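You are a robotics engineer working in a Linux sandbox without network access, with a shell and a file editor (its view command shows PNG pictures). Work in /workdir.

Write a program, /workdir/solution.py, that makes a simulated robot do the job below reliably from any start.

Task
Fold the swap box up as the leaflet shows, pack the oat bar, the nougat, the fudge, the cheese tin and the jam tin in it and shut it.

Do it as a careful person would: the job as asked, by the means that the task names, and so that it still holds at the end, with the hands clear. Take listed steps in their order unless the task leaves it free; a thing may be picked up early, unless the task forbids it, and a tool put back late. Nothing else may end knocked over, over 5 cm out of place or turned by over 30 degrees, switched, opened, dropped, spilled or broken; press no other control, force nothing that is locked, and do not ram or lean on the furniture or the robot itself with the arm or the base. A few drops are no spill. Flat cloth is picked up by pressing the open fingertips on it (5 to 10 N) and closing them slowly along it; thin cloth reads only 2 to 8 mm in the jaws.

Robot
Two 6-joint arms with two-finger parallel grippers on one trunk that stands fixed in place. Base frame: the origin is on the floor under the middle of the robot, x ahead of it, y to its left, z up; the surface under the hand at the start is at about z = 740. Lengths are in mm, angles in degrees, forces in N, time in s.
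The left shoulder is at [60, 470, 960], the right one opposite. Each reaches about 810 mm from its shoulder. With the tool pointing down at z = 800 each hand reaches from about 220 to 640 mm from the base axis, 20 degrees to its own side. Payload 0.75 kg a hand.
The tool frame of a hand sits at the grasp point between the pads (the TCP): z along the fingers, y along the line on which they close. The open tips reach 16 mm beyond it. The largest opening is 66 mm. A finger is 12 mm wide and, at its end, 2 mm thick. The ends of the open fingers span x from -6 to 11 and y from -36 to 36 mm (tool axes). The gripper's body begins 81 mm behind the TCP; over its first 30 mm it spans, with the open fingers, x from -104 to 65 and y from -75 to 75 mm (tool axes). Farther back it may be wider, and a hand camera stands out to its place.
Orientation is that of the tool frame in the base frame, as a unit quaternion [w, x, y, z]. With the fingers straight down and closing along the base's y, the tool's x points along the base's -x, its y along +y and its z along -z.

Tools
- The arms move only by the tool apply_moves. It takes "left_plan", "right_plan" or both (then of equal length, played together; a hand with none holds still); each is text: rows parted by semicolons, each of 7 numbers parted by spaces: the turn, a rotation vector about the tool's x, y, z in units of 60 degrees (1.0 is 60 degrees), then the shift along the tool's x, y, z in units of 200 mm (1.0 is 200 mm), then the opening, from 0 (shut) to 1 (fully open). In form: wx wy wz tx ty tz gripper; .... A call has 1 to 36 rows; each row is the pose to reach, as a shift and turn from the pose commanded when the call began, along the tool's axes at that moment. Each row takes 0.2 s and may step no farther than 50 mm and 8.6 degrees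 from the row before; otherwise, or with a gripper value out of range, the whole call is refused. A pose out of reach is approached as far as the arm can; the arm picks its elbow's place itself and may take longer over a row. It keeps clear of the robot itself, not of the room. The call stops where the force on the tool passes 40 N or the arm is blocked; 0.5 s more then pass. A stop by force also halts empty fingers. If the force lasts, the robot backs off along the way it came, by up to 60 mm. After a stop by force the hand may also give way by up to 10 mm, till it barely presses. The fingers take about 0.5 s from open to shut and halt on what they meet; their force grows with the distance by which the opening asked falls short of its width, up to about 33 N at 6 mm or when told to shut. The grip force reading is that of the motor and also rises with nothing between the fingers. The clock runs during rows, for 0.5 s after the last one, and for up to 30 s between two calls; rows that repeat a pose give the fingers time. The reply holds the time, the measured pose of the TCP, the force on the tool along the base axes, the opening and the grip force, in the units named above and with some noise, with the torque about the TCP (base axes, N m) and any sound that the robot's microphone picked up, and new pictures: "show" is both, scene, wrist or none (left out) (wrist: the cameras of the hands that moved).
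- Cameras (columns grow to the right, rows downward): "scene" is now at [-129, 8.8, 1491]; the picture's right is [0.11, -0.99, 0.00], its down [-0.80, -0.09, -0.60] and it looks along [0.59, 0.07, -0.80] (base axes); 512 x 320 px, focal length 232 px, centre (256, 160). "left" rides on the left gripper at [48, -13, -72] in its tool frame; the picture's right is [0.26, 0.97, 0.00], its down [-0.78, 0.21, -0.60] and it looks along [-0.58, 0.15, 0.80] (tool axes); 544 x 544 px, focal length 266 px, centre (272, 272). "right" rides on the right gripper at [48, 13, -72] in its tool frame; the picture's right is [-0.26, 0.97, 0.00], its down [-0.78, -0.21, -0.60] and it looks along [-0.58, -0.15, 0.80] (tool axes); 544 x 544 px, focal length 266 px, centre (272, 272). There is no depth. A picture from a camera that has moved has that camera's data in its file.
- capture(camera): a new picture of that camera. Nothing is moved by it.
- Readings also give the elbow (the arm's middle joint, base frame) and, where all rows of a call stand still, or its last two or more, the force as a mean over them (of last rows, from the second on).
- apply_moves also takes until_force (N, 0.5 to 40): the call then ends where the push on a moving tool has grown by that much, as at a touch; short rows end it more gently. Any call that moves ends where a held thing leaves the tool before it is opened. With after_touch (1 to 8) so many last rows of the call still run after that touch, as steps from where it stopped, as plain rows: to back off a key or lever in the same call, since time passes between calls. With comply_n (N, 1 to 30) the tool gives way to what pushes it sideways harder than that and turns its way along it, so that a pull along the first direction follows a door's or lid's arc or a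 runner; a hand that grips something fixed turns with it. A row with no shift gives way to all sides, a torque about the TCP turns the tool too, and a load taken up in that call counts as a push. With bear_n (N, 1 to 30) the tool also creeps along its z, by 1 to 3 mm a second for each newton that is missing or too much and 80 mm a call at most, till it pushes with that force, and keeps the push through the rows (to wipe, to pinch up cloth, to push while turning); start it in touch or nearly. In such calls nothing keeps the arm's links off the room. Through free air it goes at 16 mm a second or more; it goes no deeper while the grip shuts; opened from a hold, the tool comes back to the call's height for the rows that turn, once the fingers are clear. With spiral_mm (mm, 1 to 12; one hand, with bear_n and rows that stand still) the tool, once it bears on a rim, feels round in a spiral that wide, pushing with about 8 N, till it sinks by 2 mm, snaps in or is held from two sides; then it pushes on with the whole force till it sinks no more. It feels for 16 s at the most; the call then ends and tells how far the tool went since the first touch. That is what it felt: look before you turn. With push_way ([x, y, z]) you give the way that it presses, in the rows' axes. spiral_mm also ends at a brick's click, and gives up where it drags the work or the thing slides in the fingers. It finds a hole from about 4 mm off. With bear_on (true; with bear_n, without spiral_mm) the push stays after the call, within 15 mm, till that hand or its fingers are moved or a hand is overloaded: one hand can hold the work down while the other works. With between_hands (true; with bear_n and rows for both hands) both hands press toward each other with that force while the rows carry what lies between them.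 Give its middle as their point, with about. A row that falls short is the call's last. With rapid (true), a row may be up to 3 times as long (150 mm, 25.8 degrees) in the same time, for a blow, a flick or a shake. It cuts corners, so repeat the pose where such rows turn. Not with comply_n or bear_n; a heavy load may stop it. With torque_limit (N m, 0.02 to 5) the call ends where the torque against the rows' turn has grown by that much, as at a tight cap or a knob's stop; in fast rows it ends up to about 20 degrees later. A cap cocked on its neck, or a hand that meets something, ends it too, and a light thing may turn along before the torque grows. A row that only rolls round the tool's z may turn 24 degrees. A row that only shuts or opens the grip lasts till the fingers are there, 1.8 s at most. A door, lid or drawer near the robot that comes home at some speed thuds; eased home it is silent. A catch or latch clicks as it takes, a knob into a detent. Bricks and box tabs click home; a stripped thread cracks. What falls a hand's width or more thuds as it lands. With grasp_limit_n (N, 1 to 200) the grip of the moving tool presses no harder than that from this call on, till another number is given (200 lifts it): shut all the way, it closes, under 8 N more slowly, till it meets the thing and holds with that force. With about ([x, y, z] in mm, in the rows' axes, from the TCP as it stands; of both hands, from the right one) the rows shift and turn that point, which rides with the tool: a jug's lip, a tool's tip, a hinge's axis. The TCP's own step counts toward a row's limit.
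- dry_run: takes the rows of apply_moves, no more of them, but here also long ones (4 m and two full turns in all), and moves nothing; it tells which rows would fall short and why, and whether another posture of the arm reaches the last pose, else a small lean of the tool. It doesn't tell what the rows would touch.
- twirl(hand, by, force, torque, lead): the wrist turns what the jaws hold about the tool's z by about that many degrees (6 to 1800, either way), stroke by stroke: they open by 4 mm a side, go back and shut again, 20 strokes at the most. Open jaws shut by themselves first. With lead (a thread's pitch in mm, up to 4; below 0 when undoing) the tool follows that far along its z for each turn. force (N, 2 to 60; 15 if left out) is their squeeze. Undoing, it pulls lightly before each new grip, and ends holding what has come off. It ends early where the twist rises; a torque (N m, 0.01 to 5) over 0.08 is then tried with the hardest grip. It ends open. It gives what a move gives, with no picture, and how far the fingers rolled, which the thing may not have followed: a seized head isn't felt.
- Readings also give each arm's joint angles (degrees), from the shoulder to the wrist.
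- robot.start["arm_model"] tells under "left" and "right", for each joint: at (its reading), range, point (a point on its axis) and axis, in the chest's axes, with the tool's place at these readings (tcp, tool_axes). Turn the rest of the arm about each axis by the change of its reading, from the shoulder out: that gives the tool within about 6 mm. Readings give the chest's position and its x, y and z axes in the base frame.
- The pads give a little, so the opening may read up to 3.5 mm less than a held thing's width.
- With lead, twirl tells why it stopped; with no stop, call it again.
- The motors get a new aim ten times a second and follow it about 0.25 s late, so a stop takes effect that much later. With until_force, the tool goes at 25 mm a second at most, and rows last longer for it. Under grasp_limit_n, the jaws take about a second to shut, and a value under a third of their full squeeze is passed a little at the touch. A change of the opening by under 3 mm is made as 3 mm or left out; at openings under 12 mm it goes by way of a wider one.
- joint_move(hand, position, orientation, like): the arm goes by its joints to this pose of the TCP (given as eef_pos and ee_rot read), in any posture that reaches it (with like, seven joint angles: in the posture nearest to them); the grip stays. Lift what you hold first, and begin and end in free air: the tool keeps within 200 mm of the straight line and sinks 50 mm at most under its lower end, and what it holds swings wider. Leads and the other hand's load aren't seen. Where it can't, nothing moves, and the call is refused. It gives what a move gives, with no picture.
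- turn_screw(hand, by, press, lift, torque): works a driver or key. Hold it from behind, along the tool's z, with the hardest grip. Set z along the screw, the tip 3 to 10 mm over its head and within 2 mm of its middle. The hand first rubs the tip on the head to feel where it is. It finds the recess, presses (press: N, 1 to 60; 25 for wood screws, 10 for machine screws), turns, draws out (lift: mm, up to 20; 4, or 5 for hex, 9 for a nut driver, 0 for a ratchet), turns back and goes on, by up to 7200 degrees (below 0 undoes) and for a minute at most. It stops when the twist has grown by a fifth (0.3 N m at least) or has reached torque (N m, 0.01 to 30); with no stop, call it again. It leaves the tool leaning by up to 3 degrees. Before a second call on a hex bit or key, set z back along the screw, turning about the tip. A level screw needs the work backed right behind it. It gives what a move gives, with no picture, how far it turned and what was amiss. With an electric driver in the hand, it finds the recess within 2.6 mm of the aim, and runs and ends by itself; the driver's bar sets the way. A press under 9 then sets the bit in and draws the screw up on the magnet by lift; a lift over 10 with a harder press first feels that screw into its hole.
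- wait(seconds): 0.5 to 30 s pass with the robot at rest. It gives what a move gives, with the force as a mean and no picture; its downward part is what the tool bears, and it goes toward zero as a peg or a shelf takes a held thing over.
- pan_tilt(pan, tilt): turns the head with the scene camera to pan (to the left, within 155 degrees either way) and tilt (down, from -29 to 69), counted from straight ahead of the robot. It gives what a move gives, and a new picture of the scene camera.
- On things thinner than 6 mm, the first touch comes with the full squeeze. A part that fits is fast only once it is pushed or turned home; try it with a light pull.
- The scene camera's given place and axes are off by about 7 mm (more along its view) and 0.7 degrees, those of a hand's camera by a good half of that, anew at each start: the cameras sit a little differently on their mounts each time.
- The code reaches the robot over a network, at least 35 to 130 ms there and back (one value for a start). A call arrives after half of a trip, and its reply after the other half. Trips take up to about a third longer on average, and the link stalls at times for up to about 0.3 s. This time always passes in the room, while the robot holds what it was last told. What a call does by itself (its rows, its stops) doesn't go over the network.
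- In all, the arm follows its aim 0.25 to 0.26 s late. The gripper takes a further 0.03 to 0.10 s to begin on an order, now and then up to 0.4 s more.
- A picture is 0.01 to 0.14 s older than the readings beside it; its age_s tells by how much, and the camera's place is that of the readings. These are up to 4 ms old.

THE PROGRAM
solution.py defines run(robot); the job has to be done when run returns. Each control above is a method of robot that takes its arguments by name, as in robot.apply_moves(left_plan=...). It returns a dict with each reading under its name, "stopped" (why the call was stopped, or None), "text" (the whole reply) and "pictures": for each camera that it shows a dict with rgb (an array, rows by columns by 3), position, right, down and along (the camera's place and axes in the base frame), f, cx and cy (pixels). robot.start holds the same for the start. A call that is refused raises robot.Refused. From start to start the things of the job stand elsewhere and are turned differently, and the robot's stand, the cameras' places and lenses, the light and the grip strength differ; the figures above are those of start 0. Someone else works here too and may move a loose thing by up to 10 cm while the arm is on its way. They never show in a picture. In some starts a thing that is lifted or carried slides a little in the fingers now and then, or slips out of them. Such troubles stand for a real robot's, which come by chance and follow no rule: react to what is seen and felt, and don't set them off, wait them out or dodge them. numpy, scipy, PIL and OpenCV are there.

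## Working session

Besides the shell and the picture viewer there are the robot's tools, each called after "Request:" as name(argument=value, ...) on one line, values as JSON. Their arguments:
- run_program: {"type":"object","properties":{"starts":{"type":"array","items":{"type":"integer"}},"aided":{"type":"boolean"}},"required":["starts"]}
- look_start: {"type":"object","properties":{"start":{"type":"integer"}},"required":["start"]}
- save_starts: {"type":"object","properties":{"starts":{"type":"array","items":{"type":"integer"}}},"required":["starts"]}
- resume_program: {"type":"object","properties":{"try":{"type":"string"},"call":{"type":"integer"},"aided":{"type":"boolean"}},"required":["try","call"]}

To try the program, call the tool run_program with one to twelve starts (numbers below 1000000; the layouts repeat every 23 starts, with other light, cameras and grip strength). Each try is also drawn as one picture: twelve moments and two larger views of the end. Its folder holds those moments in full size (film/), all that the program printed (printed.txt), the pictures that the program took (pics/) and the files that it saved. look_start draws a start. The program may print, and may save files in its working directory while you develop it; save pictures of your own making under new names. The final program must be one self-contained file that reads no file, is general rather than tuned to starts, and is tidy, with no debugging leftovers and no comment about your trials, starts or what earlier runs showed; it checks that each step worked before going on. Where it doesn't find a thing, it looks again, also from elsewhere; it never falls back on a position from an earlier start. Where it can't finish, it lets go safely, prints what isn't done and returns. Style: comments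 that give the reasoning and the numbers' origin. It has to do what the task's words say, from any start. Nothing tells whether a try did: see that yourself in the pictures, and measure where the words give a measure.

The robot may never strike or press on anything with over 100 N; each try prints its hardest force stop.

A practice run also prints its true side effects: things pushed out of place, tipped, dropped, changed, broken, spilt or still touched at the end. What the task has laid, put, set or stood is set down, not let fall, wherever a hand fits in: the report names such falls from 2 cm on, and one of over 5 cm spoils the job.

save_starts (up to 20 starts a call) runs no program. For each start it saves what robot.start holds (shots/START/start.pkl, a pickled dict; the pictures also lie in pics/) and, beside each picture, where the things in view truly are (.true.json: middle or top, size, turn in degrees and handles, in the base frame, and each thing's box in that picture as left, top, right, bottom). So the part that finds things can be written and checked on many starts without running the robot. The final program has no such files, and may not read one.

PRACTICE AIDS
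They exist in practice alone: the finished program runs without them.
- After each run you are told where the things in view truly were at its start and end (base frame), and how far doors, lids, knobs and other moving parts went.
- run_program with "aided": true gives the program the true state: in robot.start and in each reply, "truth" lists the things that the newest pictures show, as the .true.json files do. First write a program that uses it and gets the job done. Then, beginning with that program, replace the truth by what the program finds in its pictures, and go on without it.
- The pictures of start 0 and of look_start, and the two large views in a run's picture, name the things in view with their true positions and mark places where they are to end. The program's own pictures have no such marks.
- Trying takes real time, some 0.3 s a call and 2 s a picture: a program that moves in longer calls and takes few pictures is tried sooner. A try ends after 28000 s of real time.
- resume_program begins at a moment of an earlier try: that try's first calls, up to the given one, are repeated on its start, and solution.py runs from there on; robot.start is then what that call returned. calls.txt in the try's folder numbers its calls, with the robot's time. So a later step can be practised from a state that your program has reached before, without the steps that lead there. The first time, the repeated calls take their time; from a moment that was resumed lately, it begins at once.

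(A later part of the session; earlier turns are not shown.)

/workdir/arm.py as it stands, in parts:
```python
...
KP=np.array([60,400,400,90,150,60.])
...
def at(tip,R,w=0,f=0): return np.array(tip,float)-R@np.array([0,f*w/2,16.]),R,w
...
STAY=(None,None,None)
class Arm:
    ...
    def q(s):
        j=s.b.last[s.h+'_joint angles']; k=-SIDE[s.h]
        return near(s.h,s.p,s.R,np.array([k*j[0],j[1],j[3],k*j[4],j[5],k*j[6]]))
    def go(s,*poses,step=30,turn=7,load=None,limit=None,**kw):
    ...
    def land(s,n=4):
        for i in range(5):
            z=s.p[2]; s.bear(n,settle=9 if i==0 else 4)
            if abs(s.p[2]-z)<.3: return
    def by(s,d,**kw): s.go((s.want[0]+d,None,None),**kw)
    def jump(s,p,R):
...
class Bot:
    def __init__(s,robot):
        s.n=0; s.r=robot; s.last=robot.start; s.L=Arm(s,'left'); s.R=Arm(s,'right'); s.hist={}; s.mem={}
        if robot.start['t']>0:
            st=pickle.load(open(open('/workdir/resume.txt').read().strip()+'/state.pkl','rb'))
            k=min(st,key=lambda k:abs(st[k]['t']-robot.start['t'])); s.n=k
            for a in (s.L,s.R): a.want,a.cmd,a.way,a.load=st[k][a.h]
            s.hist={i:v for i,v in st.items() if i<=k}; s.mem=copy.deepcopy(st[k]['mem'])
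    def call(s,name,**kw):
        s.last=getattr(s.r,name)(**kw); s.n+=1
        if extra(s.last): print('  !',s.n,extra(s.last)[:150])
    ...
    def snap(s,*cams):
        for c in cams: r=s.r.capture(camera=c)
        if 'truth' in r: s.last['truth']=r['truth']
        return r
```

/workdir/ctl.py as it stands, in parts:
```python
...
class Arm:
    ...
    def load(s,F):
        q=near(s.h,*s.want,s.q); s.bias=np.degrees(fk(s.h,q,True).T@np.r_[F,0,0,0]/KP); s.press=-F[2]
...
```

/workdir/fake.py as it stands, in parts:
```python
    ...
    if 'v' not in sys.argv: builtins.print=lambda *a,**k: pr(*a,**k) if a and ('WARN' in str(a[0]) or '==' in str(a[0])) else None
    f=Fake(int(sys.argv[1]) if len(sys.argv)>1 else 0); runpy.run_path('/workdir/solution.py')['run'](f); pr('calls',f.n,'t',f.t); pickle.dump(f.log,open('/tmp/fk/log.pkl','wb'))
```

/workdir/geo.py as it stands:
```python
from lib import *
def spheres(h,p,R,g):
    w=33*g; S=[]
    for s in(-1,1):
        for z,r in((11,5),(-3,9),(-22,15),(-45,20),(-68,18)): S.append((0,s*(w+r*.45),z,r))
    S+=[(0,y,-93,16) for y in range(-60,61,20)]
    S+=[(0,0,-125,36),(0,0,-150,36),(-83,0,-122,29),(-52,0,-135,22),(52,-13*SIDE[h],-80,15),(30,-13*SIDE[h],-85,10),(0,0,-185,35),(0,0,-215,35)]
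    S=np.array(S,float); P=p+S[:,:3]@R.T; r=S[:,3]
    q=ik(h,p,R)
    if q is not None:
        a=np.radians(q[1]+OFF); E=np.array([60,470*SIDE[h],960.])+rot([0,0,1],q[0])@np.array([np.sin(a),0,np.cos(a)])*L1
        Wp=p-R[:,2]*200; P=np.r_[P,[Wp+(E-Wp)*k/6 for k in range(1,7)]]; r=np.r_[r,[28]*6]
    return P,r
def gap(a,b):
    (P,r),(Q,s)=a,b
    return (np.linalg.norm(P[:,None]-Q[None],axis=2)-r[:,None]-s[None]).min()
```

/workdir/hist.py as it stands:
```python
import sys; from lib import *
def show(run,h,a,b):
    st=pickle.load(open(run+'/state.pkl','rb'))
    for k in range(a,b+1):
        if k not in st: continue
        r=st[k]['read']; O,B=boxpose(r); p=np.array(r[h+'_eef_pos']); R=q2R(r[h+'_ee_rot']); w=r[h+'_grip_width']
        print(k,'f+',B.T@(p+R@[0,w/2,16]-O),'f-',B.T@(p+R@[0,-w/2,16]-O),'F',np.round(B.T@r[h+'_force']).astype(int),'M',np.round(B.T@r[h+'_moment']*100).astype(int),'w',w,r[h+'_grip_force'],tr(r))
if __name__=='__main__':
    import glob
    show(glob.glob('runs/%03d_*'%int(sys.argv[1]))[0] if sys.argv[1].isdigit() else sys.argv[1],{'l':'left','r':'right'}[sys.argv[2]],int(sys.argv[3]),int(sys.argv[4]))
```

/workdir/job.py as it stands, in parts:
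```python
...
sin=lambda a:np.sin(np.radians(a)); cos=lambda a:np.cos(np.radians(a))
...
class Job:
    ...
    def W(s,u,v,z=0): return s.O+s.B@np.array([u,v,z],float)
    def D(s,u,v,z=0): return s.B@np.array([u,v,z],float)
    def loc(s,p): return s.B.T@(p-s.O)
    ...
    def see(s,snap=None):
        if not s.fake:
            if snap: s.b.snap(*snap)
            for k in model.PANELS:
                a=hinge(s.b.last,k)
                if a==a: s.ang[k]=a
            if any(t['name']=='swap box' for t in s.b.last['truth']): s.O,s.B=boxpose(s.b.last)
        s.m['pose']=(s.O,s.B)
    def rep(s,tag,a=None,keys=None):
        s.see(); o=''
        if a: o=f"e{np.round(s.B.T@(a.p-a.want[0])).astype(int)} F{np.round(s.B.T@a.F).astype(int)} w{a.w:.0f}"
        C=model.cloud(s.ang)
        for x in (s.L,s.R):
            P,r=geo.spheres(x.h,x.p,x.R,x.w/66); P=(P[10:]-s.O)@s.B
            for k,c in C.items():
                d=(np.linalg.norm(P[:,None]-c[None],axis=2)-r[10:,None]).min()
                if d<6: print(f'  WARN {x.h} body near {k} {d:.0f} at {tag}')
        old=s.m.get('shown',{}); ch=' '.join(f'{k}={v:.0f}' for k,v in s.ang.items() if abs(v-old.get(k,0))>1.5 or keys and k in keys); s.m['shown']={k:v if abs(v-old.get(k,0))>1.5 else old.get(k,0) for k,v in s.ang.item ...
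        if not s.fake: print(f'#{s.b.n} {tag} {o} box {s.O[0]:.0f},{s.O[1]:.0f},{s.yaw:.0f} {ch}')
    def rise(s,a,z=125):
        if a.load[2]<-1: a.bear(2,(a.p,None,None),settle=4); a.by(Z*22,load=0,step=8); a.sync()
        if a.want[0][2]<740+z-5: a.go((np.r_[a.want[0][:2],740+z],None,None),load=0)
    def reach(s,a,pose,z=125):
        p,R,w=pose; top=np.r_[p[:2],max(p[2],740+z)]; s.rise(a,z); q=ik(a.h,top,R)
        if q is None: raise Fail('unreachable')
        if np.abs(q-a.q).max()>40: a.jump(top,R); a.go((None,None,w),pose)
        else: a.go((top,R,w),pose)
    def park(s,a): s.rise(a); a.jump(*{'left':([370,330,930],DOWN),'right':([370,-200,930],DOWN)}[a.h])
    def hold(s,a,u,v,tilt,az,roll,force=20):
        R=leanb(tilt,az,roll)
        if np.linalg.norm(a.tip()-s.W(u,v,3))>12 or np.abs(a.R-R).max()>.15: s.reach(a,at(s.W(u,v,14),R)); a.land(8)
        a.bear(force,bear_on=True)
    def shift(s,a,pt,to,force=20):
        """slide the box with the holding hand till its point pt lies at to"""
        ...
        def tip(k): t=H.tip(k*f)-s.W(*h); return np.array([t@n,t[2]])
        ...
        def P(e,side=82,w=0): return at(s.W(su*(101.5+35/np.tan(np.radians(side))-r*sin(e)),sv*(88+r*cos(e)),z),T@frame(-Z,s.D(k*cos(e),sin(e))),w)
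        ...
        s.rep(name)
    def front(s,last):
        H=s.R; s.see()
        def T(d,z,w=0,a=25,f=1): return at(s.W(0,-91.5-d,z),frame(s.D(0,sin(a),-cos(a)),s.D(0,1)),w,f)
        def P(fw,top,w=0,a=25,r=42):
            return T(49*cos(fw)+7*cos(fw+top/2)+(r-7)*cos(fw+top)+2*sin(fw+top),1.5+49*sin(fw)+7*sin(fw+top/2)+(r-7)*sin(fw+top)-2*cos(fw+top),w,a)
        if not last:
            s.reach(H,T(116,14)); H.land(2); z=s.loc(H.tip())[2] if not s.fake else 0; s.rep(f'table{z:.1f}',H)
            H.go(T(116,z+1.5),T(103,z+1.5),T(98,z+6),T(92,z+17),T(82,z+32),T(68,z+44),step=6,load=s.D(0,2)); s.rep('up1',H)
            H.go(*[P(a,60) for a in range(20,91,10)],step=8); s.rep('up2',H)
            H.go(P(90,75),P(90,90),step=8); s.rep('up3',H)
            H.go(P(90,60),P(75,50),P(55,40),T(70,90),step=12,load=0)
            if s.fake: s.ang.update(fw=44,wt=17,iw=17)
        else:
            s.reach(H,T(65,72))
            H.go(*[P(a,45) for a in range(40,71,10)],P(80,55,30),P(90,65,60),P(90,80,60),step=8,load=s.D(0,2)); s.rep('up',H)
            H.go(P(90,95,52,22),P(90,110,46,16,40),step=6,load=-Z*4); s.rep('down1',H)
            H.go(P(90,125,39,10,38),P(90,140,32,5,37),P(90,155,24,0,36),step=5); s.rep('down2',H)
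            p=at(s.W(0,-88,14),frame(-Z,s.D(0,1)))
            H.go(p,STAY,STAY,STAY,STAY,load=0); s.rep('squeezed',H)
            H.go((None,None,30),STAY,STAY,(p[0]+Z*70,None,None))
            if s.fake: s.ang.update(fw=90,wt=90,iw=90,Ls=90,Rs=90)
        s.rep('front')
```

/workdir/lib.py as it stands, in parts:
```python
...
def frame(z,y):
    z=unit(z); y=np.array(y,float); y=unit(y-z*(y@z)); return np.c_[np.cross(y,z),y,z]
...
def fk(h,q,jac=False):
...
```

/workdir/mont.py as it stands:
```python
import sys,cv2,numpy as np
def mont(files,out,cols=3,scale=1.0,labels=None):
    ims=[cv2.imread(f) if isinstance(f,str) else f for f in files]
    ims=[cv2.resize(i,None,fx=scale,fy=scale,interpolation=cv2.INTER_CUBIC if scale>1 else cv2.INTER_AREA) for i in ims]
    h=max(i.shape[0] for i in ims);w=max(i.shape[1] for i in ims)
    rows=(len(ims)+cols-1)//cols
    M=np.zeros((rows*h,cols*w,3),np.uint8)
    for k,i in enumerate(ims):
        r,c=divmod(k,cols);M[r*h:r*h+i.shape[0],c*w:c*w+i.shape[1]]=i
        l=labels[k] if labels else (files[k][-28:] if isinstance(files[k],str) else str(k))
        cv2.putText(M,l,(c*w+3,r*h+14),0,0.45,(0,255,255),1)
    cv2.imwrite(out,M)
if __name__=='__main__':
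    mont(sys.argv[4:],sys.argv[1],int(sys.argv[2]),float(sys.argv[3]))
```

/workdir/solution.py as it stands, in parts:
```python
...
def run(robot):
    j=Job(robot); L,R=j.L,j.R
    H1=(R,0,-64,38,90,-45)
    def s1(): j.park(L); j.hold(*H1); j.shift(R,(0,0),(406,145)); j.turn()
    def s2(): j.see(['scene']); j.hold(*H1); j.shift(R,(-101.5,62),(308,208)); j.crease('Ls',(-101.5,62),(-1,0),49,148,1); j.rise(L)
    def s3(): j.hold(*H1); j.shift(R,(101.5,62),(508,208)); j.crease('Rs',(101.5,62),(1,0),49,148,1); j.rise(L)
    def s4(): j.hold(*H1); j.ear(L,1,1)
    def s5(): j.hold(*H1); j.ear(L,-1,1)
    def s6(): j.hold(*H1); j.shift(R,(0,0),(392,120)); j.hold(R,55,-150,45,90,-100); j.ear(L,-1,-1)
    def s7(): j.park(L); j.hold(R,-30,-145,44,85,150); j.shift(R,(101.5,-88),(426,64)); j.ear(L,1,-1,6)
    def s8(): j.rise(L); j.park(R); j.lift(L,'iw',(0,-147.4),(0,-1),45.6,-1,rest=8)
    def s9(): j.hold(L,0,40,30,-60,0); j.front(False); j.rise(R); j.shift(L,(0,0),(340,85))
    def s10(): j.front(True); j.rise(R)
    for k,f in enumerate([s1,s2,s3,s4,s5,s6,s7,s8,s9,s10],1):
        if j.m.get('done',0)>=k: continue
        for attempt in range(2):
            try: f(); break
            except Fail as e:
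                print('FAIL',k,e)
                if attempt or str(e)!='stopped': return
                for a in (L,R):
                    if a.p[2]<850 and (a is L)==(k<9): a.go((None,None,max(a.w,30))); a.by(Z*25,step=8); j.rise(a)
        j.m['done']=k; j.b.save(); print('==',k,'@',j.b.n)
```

View /workdir/runs/040_start0/film.png

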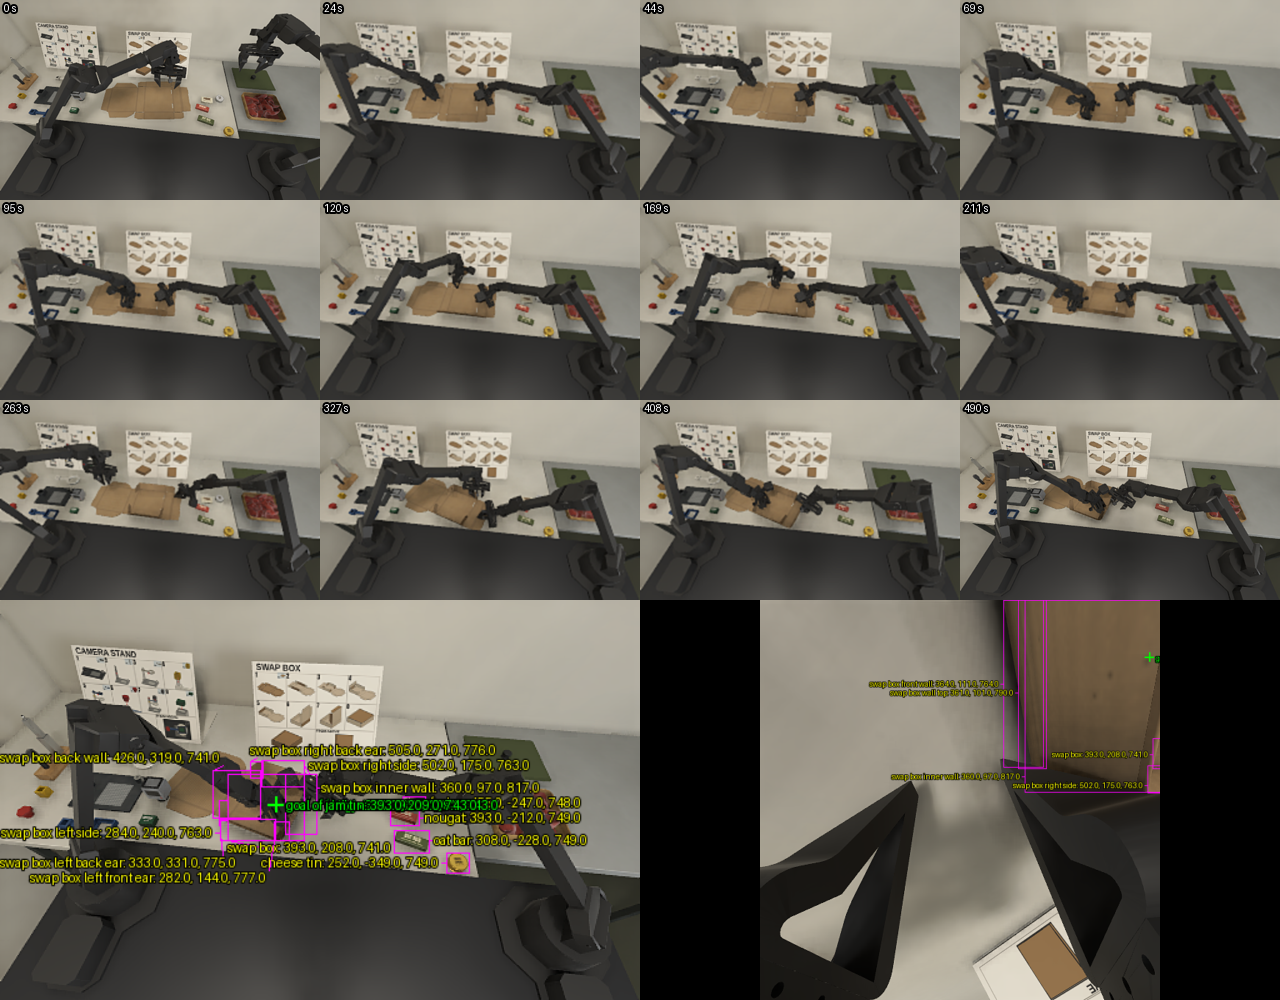

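```bash
cd /workdir; python3 hist.py 40 r 255 259 | cut -c1-230; python3 hist.py 40 r 218 220| cut -c1-230;  python3 hist.py 40 l 155 157| cut -c1-230; python3 hist.py 40 r 146 153| cut -c1-130
```

```text
255 f+ [  -2.6 -151.3   76.3] f- [  -2.6 -151.3   76.3] F [-1  2  3] M [-17   3   6] w 0.0 26.7 box[343, 81, 741]y-19t0 iw=23 wt=8 fw=50 Lbe=61 Rbe=81 Ls=71 Lfe=80 Rfe=82
256 f+ [ -3.1 -41.4  86.2] f- [ -2.8 -93.5  57.7] F [-2 -8 15] M [-60  18   8] w 59.4 0.1 box[343, 81, 741]y-19t0 iw=23 wt=9 fw=87 Lfe=89 Lbe=61 Rfe=89 Rbe=81 Ls=69
257 f+ [ -1.8 -40.2  72.1] f- [ -1.9 -82.5  56.6] F [-1 -9 20] M [-12  12  -7] w 45.0 0.1 box[343, 81, 741]y-19t0 iw=23 wt=9 fw=98 Lfe=116 Rfe=117 Lbe=61 Rbe=81 Ls=68
258 f+ [ -0.6 -52.8  58.7] f- [ -0.2 -77.9  56.6] F [ -1 -12  26] M [-14  14  18] w 25.2 2.7 box[343, 81, 741]y-19t0 iw=12 wt=7 fw=102 Lfe=128 Lbe=61 Rfe=129 Rbe=81 Ls=65
259 f+ [ -0.7 -66.8  55.9] f- [ -0.6 -73.6  55.4] F [ -2 -14   2] M [ 9 14  4] w 6.8 3.8 box[343, 81, 741]y-19t0 iw=-12 wt=2 fw=108 Lbe=61 Lfe=143 Rfe=143 Rbe=81 Ls=61
218 f+ [   1.1 -162.5   48.7] f- [   1.1 -162.5   48.7] F [ -1 -16   4] M [20  1  1] w 0.0 25.8 box[366, 189, 741]y-19t0 iw=47 wt=21 fw=4 Lbe=76 Rbe=82 Ls=74 Rfe=82 Lfe=79
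219 f+ [  2.1 -59.   82.4] f- [  2.1 -59.   82.4] F [ -1 -18   2] M [21  5 -1] w 0.0 25.2 box[366, 189, 741]y-19t0 iw=43 wt=18 fw=84 Lbe=75 Rbe=82 Rfe=91 Lfe=89 Ls=74
220 f+ [  1.8 -46.3  74.6] f- [  1.8 -46.3  74.6] F [ 0 -7  7] M [-22  -4  -1] w 0.0 25.4 box[366, 189, 741]y-19t0 iw=47 wt=18 fw=93 Lbe=73 Rfe=105 Rbe=82 Lfe=102 Ls=75
155 f+ [  96.3 -122.2   57.3] f- [ 132.2 -121.7   59.9] F [ 1 -1  3] M [10 17  1] w 36.0 0.0 box[328, 153, 741]y-2t0 wt=1 Lfe=80 Rs=70 Ls=72 Rbe=82 Lbe=78
156 f+ [ 101.3 -123.4   26. ] f- [ 103.5 -123.4   26.1] F [  9 -12   0] M [10 42 15] w 2.2 32.7 box[328, 153, 745]y-2t2 wt=1 fw=2 Lfe=80 Rs=92 Ls=72 Rbe=82 Lbe=78
157 f+ [ 77.8 -67.4  28.9] f- [ 76.8 -68.9  28.9] F [5 0 4] M [28  8 12] w 1.8 33.2 box[351, 165, 742]y-16t0 Rfe=126 iw=1 Rs=89 Lfe=79 Rbe=82 Ls=71
146 f+ [   0.8 -130.7    3.2] f- [   0.8 -130.7    3.2] F [-7 -8 19] M [-77 -20 -18] w 0.0 26.4 box[349, 105, 741]y1t0 Lfe=80 Rs=7
147 f+ [  -1.3 -129.6    3.6] f- [  -1.3 -129.6    3.6] F [-1 -8 10] M [18  9 15] w 0.0 26.0 box[328, 149, 742]y-2t0 Lfe=80 Rs=70 
148 f+ [  -0.9 -129.6    3.5] f- [  -0.9 -129.6    3.5] F [-4 -9 13] M [ -3  -7 -14] w 0.0 25.3 box[328, 152, 741]y-2t0 Lfe=80 Rs=
149 f+ [  -1.2 -129.9    3.6] f- [  -1.2 -129.9    3.6] F [-2 -8 10] M [ -3  -7 -19] w 0.0 25.4 box[328, 152, 741]y-2t0 Lfe=80 Rs=
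150 f+ [  -1.3 -129.9    3.6] f- [  -1.3 -129.9    3.6] F [-4 -7 11] M [ -6 -12 -22] w 0.0 26.3 box[328, 152, 741]y-2t0 Lfe=80 Rs=
151 f+ [  -1.3 -129.9    3.5] f- [  -1.3 -129.9    3.5] F [-5 -9 13] M [ -6 -12 -21] w 0.0 25.6 box[328, 152, 741]y-2t0 Lfe=80 Rs=
152 f+ [  -1.1 -129.7    3.4] f- [  -1.1 -129.7    3.4] F [1 4 5] M [ 3 -3  9] w 0.0 25.6 box[328, 153, 742]y-2t0 Lfe=80 Rs=70 Ls=
153 f+ [  -1.2 -129.7    3. ] f- [  -1.2 -129.7    3. ] F [-6 -9 30] M [ -3 -13  -4] w 0.0 25.6 box[328, 153, 742]y-2t0 wt=1 Lfe=8
```

```bash
cd /workdir; python3 - <<'E'
s=open('arm.py').read()
s=s.replace("""st=pickle.load(open(open('/workdir/resume.txt').read().strip()+'/state.pkl','rb'))""","""rs=open('/workdir/resume.txt').read().split(); st=pickle.load(open(rs[0]+'/state.pkl','rb'))""")
s=s.replace("""s.mem=copy.deepcopy(st[k]['mem'])
""","""s.mem=copy.deepcopy(st[k]['mem'])
            if rs[1:]: s.mem['done']=float(rs[1])
""")
s=s.replace("    def by(s,d,**kw)","""    def drive(s,*poses,tol=4,most=25,**kw):
        \"\"\"go, then lean on what resists till the tool is there\"\"\"
        s.go(*poses,**kw)
        for i in range(3):
            e=s.want[0]-s.p
            if np.linalg.norm(e)<tol: break
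            J=fk(s.h,s.q,True)[:3]; F=s.load+.7*np.linalg.solve(J/KP@J.T,e/1000)
            s.go(load=F*min(1,most/np.linalg.norm(F)))
    def by(s,d,**kw)""")
open('arm.py','w').write(s)
s=open('job.py').read()
a=s.index("            s.reach(H,T(65,72))"); b=s.index("            if s.fake: s.ang.update(fw=90")
s=s[:a]+'''            r=32; s.reach(H,T(66,66,66))
            H.drive(P(45,35,66,r=r),P(60,45,66,r=r),P(75,50,66,r=r),P(90,55,66,r=r),step=8,load=s.D(0,3)); s.rep('up',H)
            H.drive(P(90,75,66,22,r),P(90,95,60,18,r),step=6,load=H.load*.5-Z*6); s.rep('down1',H); s.b.snap('right','left')
            H.drive(P(90,115,42,12,r),P(90,135,34,6,r),step=5,load=-Z*10); s.rep('down2',H)
            H.drive(P(90,155,24,0,r+4),step=5,load=-Z*5); s.rep('down3',H)
            p=at(s.W(0,-88,16),frame(-Z,s.D(0,1)))
            H.go(p,STAY,STAY,STAY,STAY,load=0,limit=200); s.rep('squeezed',H); s.b.snap('right','left')
            H.go((p[0]+s.D(0,6),None,None),(p[0]-s.D(0,6),None,None),p,step=3); s.rep('rocked',H)
            H.go((None,None,30),STAY,STAY,(p[0]+Z*70,None,None)); s.b.snap('right','left')
'''+s[b:]
open('job.py','w').write(s)
E
python3 fake.py 0 | tail -4; echo /workdir/runs/040_start0 9 > resume.txt; sed -n 228,232p runs/040_start0/calls.txt
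```

```text
== 8 @ 189
== 9 @ 208
== 10 @ 219
calls 219 t 367.8999999999919
228 423.9 s apply_moves
229 424.9 s apply_moves
230 426.2 s apply_moves
231 427.9 s apply_moves
232 429.1 s apply_moves
```

Request:
resume_program(try="runs/040_start0", call=231, aided=true)

```text
start 0: the program ran to its end; ended at 469 s after 35 calls; force stops 2, the hardest at 40 N; side effects: swap box is still touched; swap box roll is still touched; swap box inner is still touched; picture: runs/041_start0/film.png
truly, at the start (base frame, mm): swap box middle [438.0, 59.0, 741.0], turned 7.0 degrees; oat bar middle [308.0, -228.0, 749.0], turned -107.0 degrees; swap box inside top [438.0, 61.0, 743.0], turned 7.0 degrees; nougat middle [391.0, -214.0, 749.0], turned -106.0 degrees; fudge middle [455.0, -247.0, 748.0], turned -93.0 degrees; cheese tin middle [252.0, -349.0, 749.0], turned -81.0 degrees; jam tin middle [475.0, -328.0, 749.0], turned -88.0 degrees; swap box left side middle [313.0, 44.0, 741.0], turned to 0.0 degrees (shut 90.0, open 0.0); swap box left front ear middle [327.0, -73.0, 741.0], turned to -0.0 degrees (shut 90.0, open 0.0); swap box front wall middle [452.0, -56.0, 741.0], turned to -0.0 degrees (shut 90.0, open 0.0); swap box wall top middle [455.0, -84.0, 741.0], turned to -0.0 degrees (shut 90.0, open 0.0); swap box left back ear middle [299.0, 159.0, 741.0], turned to 0.0 degrees (shut 90.0, open 0.0); swap box inner wall middle [459.0, -111.0, 741.0], turned to 0.0 degrees (shut 90.0, open 0.0); swap box back wall middle [424.0, 175.0, 741.0], turned to -0.0 degrees (shut 90.0, open 0.0); swap box right side middle [563.0, 74.0, 741.0], turned to 0.0 degrees (shut 90.0, open 0.0); swap box right front ear middle [577.0, -42.0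, 741.0], turned to -0.0 degrees (shut 90.0, open 0.0)
truly, at the end (base frame, mm): swap box middle [350.0, 79.0, 741.0], turned -19.0 degrees; oat bar middle [308.0, -228.0, 749.0], turned -107.0 degrees; swap box inside top [351.0, 81.0, 743.0], turned -19.0 degrees; nougat middle [393.0, -212.0, 749.0], turned -106.0 degrees; fudge middle [455.0, -247.0, 748.0], turned -93.0 degrees; cheese tin middle [252.0, -349.0, 749.0], turned -81.0 degrees; jam tin middle [475.0, -328.0, 749.0], turned -88.0 degrees; swap box inner wall middle [330.0, 19.0, 795.0], turned to 67.3 degrees (shut 90.0, open 0.0); swap box wall top middle [322.0, -5.0, 794.0], turned to 24.0 degrees (shut 90.0, open 0.0); swap box front wall middle [321.0, -7.0, 766.0], turned to 91.3 degrees (shut 90.0, open 0.0); swap box back wall middle [387.0, 189.0, 742.0], turned to 0.2 degrees (shut 90.0, open 0.0); swap box left back ear middle [305.0, 199.0, 770.0], turned to 65.3 degrees (shut 90.0, open 0.0); swap box right back ear middle [455.0, 141.0, 770.0], turned to 81.1 degrees (shut 90.0, open 0.0); swap box left side middle [250.0, 113.0, 766.0], turned to 79.6 degrees (shut 90.0, open 0.0); swap box right side middle [451.0, 45.0, 766.0], turned to 79.6 degrees (shut 90.0, open 0.0); swap box lid middle [422.0, 294.0, 742.0], turned to -0.2 degrees (shut 90.0, open 0.0)
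truly, parts that move: swap box left side turns from 90 (shut) to 0 (open) degrees: 0 at the start, 0 to 140.8 on the way, 79.6 at the end; swap box left front ear turns from 90 (shut) to 0 (open) degrees: -0 at the start, -9.9 to 155.7 on the way, 110.3 at the end; swap box front wall turns from 90 (shut) to 0 (open) degrees: -0 at the start, -4 to 96 on the way, 91.3 at the end; swap box wall top turns from 90 (shut) to 0 (open) degrees: -0 at the start, -0.8 to 25.5 on the way, 24 at the end; swap box left back ear turns from 90 (shut) to 0 (open) degrees: 0 at the start, -9.9 to 149.6 on the way, 65.3 at the end; swap box inner wall turns from 90 (shut) to 0 (open) degrees: 0 at the start, -0.1 to 67.3 on the way, 67.3 at the end; swap box back wall turns from 90 (shut) to 0 (open) degrees: -0 at the start, -10.8 to 2.5 on the way, 0.2 at the end; swap box right side turns from 90 (shut) to 0 (open) degrees: 0 at the start, 0 to 138 on the way, 79.6 at the end
  WARN left body near Lbe 1 at up
#234 up e[0 1 3] F[-1 -7  4] w66 box 347,74,-19 Ls=70 Rfe=100 Lfe=100 fw=92 wt=14 iw=35 Lbe=65
  WARN left body near Lbe 1 at down1
#238 down1 e[1 3 7] F[ 0 -2 16] w60 box 347,74,-18 Ls=74 Rfe=112 Lfe=112 fw=96 wt=21 iw=51
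  WARN left body near Lbe 1 at down2
#242 down2 e[ 2  7 20] F[ -1 -10  26] w34 box 347,74,-18 Ls=78 Rfe=116 Lfe=115 wt=23 iw=62
  ! 246 stopped in row 1 (right hand): the force on the tool passed its limit at 40 N (the readings are from after the stop); the commanded pose is now the me
FAIL 10 stopped
  WARN left body near Lbe 2 at up
#252 up e[-1  0  0] F[ -2 -10   2] w66 box 348,75,-19 Ls=71 Rfe=99 Lfe=99 fw=92 wt=12 iw=41
  WARN left body near Lbe 3 at down1
#256 down1 e[0 4 5] F[ 0  0 21] w60 box 349,76,-19 Ls=76 Rfe=112 Lfe=112 fw=95 wt=19 iw=59
  WARN left body near Lbe 3 at down2
#260 down2 e[ 2  7 19] F[ -2 -14  33] w34 box 349,76,-18 Ls=80 Rfe=114 Lfe=114 wt=26 iw=64
  ! 261 stopped in row 3 (right hand): the force on the tool passed its limit at 40 N (the readings are from after the stop); the commanded pose is now the me
FAIL 10 stopped
```

```bash
cd /workdir; ls runs/041_start0/pics runs/041_start0/film; cd runs/041_start0; python3 ../../mont.py /tmp/m.png 2 1.0 $(ls pics/*.png | tail -2)
```

```text
runs/041_start0/film:
00_0s.png
01_24s.png
02_47s.png
03_71s.png
04_95s.png
05_120s.png
06_159s.png
07_199s.png
08_249s.png
09_311s.png
10_384s.png
11_469s.png

runs/041_start0/pics:
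283_right.json
283_right.png
284_left.json
284_left.png
304_right.json
304_right.png
305_left.json
305_left.png
```

View /tmp/m.png

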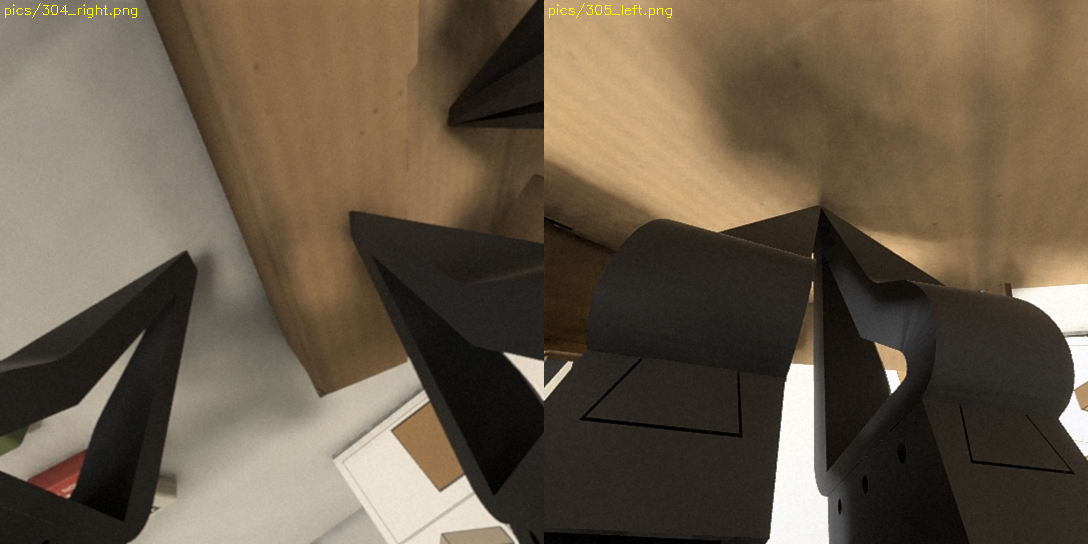

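```bash
cd /workdir; python3 - <<'E'
s=open('job.py').read()
s=s.replace("7*cos(fw+top/2)","7*cos(fw+top*.3)").replace("7*sin(fw+top/2)","7*sin(fw+top*.3)")
a=s.index("            H.drive(P(45,35,66"); b=s.index("            p=at(s.W(0,-88,16)")
s=s[:a]+'''            H.drive(P(45,35,66,r=r),P(58,45,66,r=r),P(68,55,66,r=r),P(70,75,66,r=r),step=8,load=s.D(0,2,-3)); s.rep('up',H)
            H.drive(P(72,95,66,25,r),P(74,115,56,22,r),step=6,load=-Z*8); s.rep('down1',H); s.b.snap('right')
            H.drive(P(78,135,42,15,r+2),step=5); s.rep('down2',H)
            H.drive(P(84,155,28,6,r+6),step=5,load=-Z*5); s.rep('down3',H); s.b.snap('right')
'''+s[b:]
s=s.replace("s.b.snap('right','left')","s.b.snap('right')")
s=s.replace("P,r=geo.spheres(x.h,x.p,x.R,x.w/66); P=(P[10:]-s.O)@s.B","P,r=geo.spheres(x.h,x.p,x.R,x.w/66); P=(P[10:]-s.O)@s.B\n            if x is not a: continue")
open('job.py','w').write(s)
s=open('solution.py').read()
s=s.replace("if attempt or str(e)!='stopped': return","if attempt or k>=10 or str(e)!='stopped': return")
open('solution.py','w').write(s)
E
python3 fake.py 0 | tail -2
```

```text
== 10 @ 219
calls 219 t 367.29999999999194
```

Request:
resume_program(try="runs/040_start0", call=231, aided=true)

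```text
start 0: the program ran to its end; ended at 453 s after 23 calls; force stops 0; side effects: swap box is still touched; picture: runs/042_start0/film.png
truly, at the start (base frame, mm): swap box middle [438.0, 59.0, 741.0], turned 7.0 degrees; oat bar middle [308.0, -228.0, 749.0], turned -107.0 degrees; swap box inside top [438.0, 61.0, 743.0], turned 7.0 degrees; nougat middle [391.0, -214.0, 749.0], turned -106.0 degrees; fudge middle [455.0, -247.0, 748.0], turned -93.0 degrees; cheese tin middle [252.0, -349.0, 749.0], turned -81.0 degrees; jam tin middle [475.0, -328.0, 749.0], turned -88.0 degrees; swap box left side middle [313.0, 44.0, 741.0], turned to 0.0 degrees (shut 90.0, open 0.0); swap box left front ear middle [327.0, -73.0, 741.0], turned to -0.0 degrees (shut 90.0, open 0.0); swap box front wall middle [452.0, -56.0, 741.0], turned to -0.0 degrees (shut 90.0, open 0.0); swap box wall top middle [455.0, -84.0, 741.0], turned to -0.0 degrees (shut 90.0, open 0.0); swap box left back ear middle [299.0, 159.0, 741.0], turned to 0.0 degrees (shut 90.0, open 0.0); swap box inner wall middle [459.0, -111.0, 741.0], turned to 0.0 degrees (shut 90.0, open 0.0); swap box back wall middle [424.0, 175.0, 741.0], turned to -0.0 degrees (shut 90.0, open 0.0); swap box right side middle [563.0, 74.0, 741.0], turned to 0.0 degrees (shut 90.0, open 0.0); swap box right front ear middle [577.0, -42.0, 741.0], turned to -0.0 degrees (shut 90.0, open 0.0)
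truly, at the end (base frame, mm): swap box middle [347.0, 74.0, 741.0], turned -19.0 degrees; oat bar middle [308.0, -228.0, 749.0], turned -107.0 degrees; swap box inside top [348.0, 75.0, 743.0], turned -19.0 degrees; nougat middle [393.0, -212.0, 749.0], turned -106.0 degrees; fudge middle [455.0, -247.0, 748.0], turned -93.0 degrees; cheese tin middle [252.0, -349.0, 749.0], turned -81.0 degrees; jam tin middle [475.0, -328.0, 749.0], turned -88.0 degrees; swap box inner wall middle [313.0, -27.0, 817.0], turned to 23.4 degrees (shut 90.0, open 0.0); swap box back wall middle [384.0, 184.0, 742.0], turned to 0.2 degrees (shut 90.0, open 0.0); swap box wall top middle [312.0, -31.0, 791.0], turned to 8.5 degrees (shut 90.0, open 0.0); swap box left back ear middle [289.0, 199.0, 776.0], turned to 65.2 degrees (shut 90.0, open 0.0); swap box front wall middle [315.0, -22.0, 764.0], turned to 68.6 degrees (shut 90.0, open 0.0); swap box right back ear middle [465.0, 131.0, 777.0], turned to 81.2 degrees (shut 90.0, open 0.0); swap box left side middle [238.0, 111.0, 762.0], turned to 55.2 degrees (shut 90.0, open 0.0); swap box right front ear middle [406.0, -38.0, 778.0], turned to 92.6 degrees (shut 90.0, open 0.0); swap box left front ear middle [232.0, 21.0, 778.0], turned to 92.2 degrees (shut 90.0, open 0.0)
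truly, parts that move: swap box left side turns from 90 (shut) to 0 (open) degrees: 0 at the start, 0 to 71.9 on the way, 55.2 at the end; swap box left front ear turns from 90 (shut) to 0 (open) degrees: -0 at the start, -0 to 155.2 on the way, 92.2 at the end; swap box front wall turns from 90 (shut) to 0 (open) degrees: -0 at the start, -0 to 116.9 on the way, 68.6 at the end; swap box wall top turns from 90 (shut) to 0 (open) degrees: -0 at the start, -0 to 20.2 on the way, 8.5 at the end; swap box left back ear turns from 90 (shut) to 0 (open) degrees: 0 at the start, 0 to 65.2 on the way, 65.2 at the end; swap box inner wall turns from 90 (shut) to 0 (open) degrees: 0 at the start, 0 to 30.4 on the way, 23.4 at the end; swap box back wall turns from 90 (shut) to 0 (open) degrees: -0 at the start, -0 to 0.2 on the way, 0.2 at the end; swap box right side turns from 90 (shut) to 0 (open) degrees: 0 at the start, 0 to 71 on the way, 55.1 at the end
#233 up e[-1 -2  1] F[-2 -8  5] w66 box 347,74,-19 Ls=70 Rfe=83 Lfe=87 fw=82 wt=11 iw=29 Lbe=65
#237 down1 e[1 1 6] F[-1 -7 14] w57 box 347,74,-19 Rs=66 Ls=66 Lfe=122 fw=100 wt=16
#241 down2 e[ 1  6 12] F[ 0 -2 19] w43 box 347,74,-18 Ls=60 Rfe=148 Lfe=148 fw=110 wt=18
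#245 down3 e[ 2 11 21] F[ 0  5 26] w30 box 347,74,-19 Ls=52 Rfe=155 Lfe=155 fw=117 wt=20
#246 squeezed e[ 3 18 37] F[ 0 -6 22] w0 box 347,74,-19 Rfe=144 Lfe=144 fw=113 wt=10 iw=23
#247 rocked e[ 3 15 35] F[-1 -7 22] w0 box 347,74,-19 Rs=52 Lfe=142 wt=6
#248 front  box 347,74,-19 Rs=55 Ls=55 Lfe=95 fw=89 wt=9
== 10 @ 249
```

```bash
cd /workdir; python3 - <<'E'
s=open('job.py').read()
a=s.index("    def front(")
s=s[:a]+'''    def front(s,phase):
        H=s.R; s.see()
        def T(d,z,w=0,a=25,f=-1): return at(s.W(0,-91.5-d,z),frame(s.D(0,sin(a),-cos(a)),s.D(0,1)),w,f)
        def P(fw,top,r=42):
            return np.array([49*cos(fw)+7*cos(fw+top*.3)+(r-7)*cos(fw+top)+2*sin(fw+top),1.5+49*sin(fw)+7*sin(fw+top*.3)+(r-7)*sin(fw+top)-2*cos(fw+top)])
        def two(p,q): return T(*p,np.hypot(*(p-q)),np.degrees(np.arctan2(q[1]-p[1],p[0]-q[0])))
        if phase==0:
            s.reach(H,T(116,14)); H.land(2); z=s.loc(H.tip())[2] if not s.fake else 0; s.rep(f'table{z:.1f}',H)
            H.go(T(116,z+1.5),T(103,z+1.5),T(98,z+6),T(92,z+17),T(82,z+32),T(68,z+44),step=6,load=s.D(0,2)); s.rep('up1',H)
            H.go(*[T(*P(a,60)) for a in range(20,71,10)],step=8); s.rep('up2',H)
            H.go(T(*P(55,40)),T(70,90),step=12,load=0)
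            if s.fake: s.ang.update(fw=30,wt=8,iw=24)
        elif phase==1:
            s.reach(H,T(112,12))
            H.go(*[T(*P(0,t,52.6)+[2,-12]) for t in (30,45,60,75)],*[T(*P(0,t,38)) for t in (90,105,120)],step=8,load=s.D(0,3)); s.rep('top1',H)
            H.drive(*[T(*P(0,t,36)) for t in (135,150)],step=6,load=s.D(0,2,-7),most=14); s.rep('top2',H); s.b.snap('right')
            H.go(*[T(*P(0,t,38)) for t in (120,90,70)],T(70,75),step=12,load=0)
            if s.fake: s.ang.update(fw=18,wt=20,iw=50)
        else:
            p=T(66,5,66,45); s.reach(H,(p[0]-p[1][:,2]*60,*p[1:]),100); H.go(p); s.rep('under',H)
            H.go(T(42,5,66,45),*[T(38*cos(a)+2,38*sin(a),66,45) for a in (30,45,60,72)],T(5,36,66,45),step=8,load=s.D(0,3)); s.rep('up',H); s.b.snap('right')
            o=np.array([5,34.])
            H.drive(*[two(o,P(86,t,36)) for t in (75,95,115)],step=6,load=-Z*7,most=16); s.rep('down1',H); s.b.snap('right')
            H.drive(two(o-[0,4],P(86,135,36)),two(o-[0,12],P(88,155,38)),step=5,most=16); s.rep('down2',H)
            p=at(s.W(0,-88,16),frame(-Z,s.D(0,1)))
            H.go(p,STAY,STAY,STAY,STAY,load=0,limit=200); s.rep('squeezed',H); s.b.snap('right')
            H.go((p[0]+s.D(0,6),None,None),(p[0]-s.D(0,6),None,None),p,step=3); s.rep('rocked',H)
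            H.go((None,None,30),STAY,STAY,(p[0]+Z*70,None,None)); s.b.snap('right')
            if s.fake: s.ang.update(fw=90,wt=90,iw=90,Ls=90,Rs=90)
        s.rep('front')
'''
open('job.py','w').write(s)
s=open('solution.py').read()
a=s.index("    def s9()"); b=s.index("        if j.m.get('done',0)>=k")
s=s[:a]+'''    H2=(L,0,10,30,-75,0)
    def s9(): j.hold(*H2); j.front(0); j.rise(R); j.shift(L,(0,0),(345,110))
    def s10(): j.hold(L,0,-108,38,-90,0); j.front(1); j.rise(R)
    def s11(): j.hold(*H2); j.shift(L,(0,0),(345,80)); j.front(2); j.rise(R)
    for k,f in enumerate([s1,s2,s3,s4,s5,s6,s7,s8,s9,s10,s11],1):
'''+s[b:]
open('solution.py','w').write(s)
E
python3 fake.py 0 | tail -12
```

```text
  WARN call 214 {'hands': np.float64(-3.0)}
  WARN call 216 {'hands': np.float64(-14.0)}
  WARN call 217 {'hands': np.float64(-16.0)}
  WARN call 218 {'hands': np.float64(-15.0)}
  WARN call 219 {'hands': np.float64(-11.0)}
== 10 @ 220
  WARN left body near Lbe 2 at shifted
  WARN call 239 {'hands': np.float64(2.0)}
  WARN call 240 {'hands': np.float64(-9.0)}
  WARN call 241 {'hands': np.float64(-9.0)}
== 11 @ 242
calls 242 t 403.6999999999906
```

```bash
cd /workdir; python3 fake.py 0 | sed 's/np.float64//g' | tail -24; cat opt.py
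```

```text
== 2 @ 55
== 3 @ 94
== 4 @ 105
== 5 @ 118
== 6 @ 144
== 7 @ 165
== 8 @ 189
  WARN left body near Lbe 4 at shifted
== 9 @ 207
  WARN call 211 {'hands': (-16.0)}
  WARN call 212 {'hands': (-5.0)}
  WARN call 213 {'hands': (-4.0)}
  WARN call 214 {'hands': (-3.0)}
  WARN call 216 {'hands': (-14.0)}
  WARN call 217 {'hands': (-16.0)}
  WARN call 218 {'hands': (-15.0)}
  WARN call 219 {'hands': (-11.0)}
== 10 @ 220
  WARN left body near Lbe 2 at shifted
  WARN call 239 {'hands': (2.0)}
  WARN call 240 {'hands': (-9.0)}
  WARN call 241 {'hands': (-9.0)}
== 11 @ 242
calls 242 t 403.6999999999906
"""best holder pose against the other hand's path in the last fake run: opt.py hand a b 'urange' 'vrange' 'angles'"""
import sys; from job import *
from scipy.spatial import cKDTree as KD
h=sys.argv[1]; o='left' if h=='right' else 'right'; a,b=int(sys.argv[2]),int(sys.argv[3]); ur,vr,angs=[eval(x) for x in sys.argv[4:7]]
st=pickle.load(open('/tmp/fk/state.pkl','rb')); log=pickle.load(open('/tmp/fk/log.pkl','rb'))
S=[];Os=[]
for n,x in log:
    if a<=n<b:
        k=max(k for k in st if k<=n+1); O,B=st[k]['mem']['pose']; P,r=geo.spheres(o,*x[o]); S.append(np.c_[(P-O)@B,r]); Os.append(tuple(O.round()))
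S=np.unique(np.concatenate(S).round(-1*0)//4*4+2,axis=0); Os=np.array(list(set(Os))); print(Os,len(S))
C=KD(np.concatenate([c for g in angs for c in model.cloud(g).values()]))
def score(x):
    u,v,t,az,roll=x; R=leanb(t,az,roll); m=[]
    for O in Os:
        p=tipto(O+[u,v,3],R); q=ik(h,p,R)
        if q is None: return -99,
        m.append(min(62-q[1],q[2]-16,118-q[4],165-abs(q[5]),abs(q[4])-12)*4+10); P,r=geo.spheres(h,p,R,0); m.append(2*(np.hypot(np.maximum(P[:,0]-175,0),np.maximum(P[:,2]-833,0))-r).min())
    P,r=geo.spheres(h,p,R,0); P=P-O
    return min(m),(np.linalg.norm(P[:,None]-S[None,:,:3],axis=2)-r[:,None]-S[None,:,3]).min(),(C.query(P[10:])[0]-r[10:]).min()*1.5
rng=np.random.default_rng(0); lo=np.array([ur[0],vr[0],0,-180,-180]); hi=np.array([ur[1],vr[1],48,180,180])
X=sorted(rng.uniform(lo,hi,(1500,5)),key=lambda x:-min(score(x)))[:5]
for x in X:
    for i in range(150):
        y=np.clip(x+rng.normal(size=5)*[8,8,3,6,8],lo,hi)
        if min(score(y))>min(score(x)): x=y
    print(x.round(),np.array(score(x)))
```

```bash
cd /workdir; G="dict(Ls=71,Rs=71,Lfe=82,Rfe=82,Lbe=80,Rbe=80"; python3 opt.py left 213 220 '(-30,30)' '(-110,-106)' "[$G),$G,wt=45,iw=105)]" & python3 opt.py left 233 242 '(-60,60)' '(-20,80)' "[$G),$G,fw=90)]"; wait
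```

```text
[[345. 110. 740.]] 1137
[  30. -110.   48. -103.   42.] [27.7 25.8 23.5]
[  30. -106.   47.  -81. -130.] [62.8 24.3 25.8]
[  30. -106.   48.  -92.  -11.] [72.6 23.1 22.5]
[ -30. -106.   44.  -78. -180.] [36.2 22.5 22.6]
[ -30. -106.   47.  -93.  146.] [83.6 22.9 25.8]
[[345.  80. 740.]] 1176
[ 10.  80.  35. -98. -50.] [100.3  96.9  72.8]
[   8.   80.   32. -112. -101.] [119.2  68.1  65.2]
[ -13.   80.   35.  -84. -147.] [64.7 84.5 64.4]
[-27.  54.  21. -92. 129.] [61.  59.  61.6]
[  -3.   80.   24.  -94. -135.] [72.1 71.  68.5]
```

```bash
cd /workdir; sed -i 's/H2=(L,0,10,30,-75,0)/H2=(L,5,25,36,-98,-50)/; s/j.hold(L,0,-108,38,-90,0)/j.hold(L,15,-108,47,-92,-11,z=26)/; s/k>=10 or/k>=10 or/' solution.py; sed -i 's/def hold(s,a,u,v,tilt,az,roll,force=20):/def hold(s,a,u,v,tilt,az,roll,force=20,z=14):/; s/s.reach(a,at(s.W(u,v,14),R)); a.land(8)/s.reach(a,at(s.W(u,v,z),R)); a.land(8 if z<20 else 16)/' job.py; python3 fake.py 0 | sed 's/np.float64//g' | tail -8
```

```text
== 7 @ 165
== 8 @ 189
== 9 @ 207
  WARN call 217 {'hands': (14.0)}
  WARN call 218 {'hands': (14.0)}
== 10 @ 220
== 11 @ 243
calls 243 t 405.29999999999063
```

```bash
cd /workdir; echo /workdir/runs/040_start0 8 > resume.txt; sed -i 's/shift(L,(0,0),(345,110))/shift(L,(0,0),(355,110))/; s/shift(L,(0,0),(345,80))/shift(L,(0,0),(355,80))/' solution.py; python3 fake.py 0 | sed 's/np.float64//g' | tail -5
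```

```text
  WARN call 216 {'hands': (14.0)}
  WARN call 217 {'hands': (14.0)}
== 10 @ 219
== 11 @ 242
calls 242 t 404.59999999999064
```

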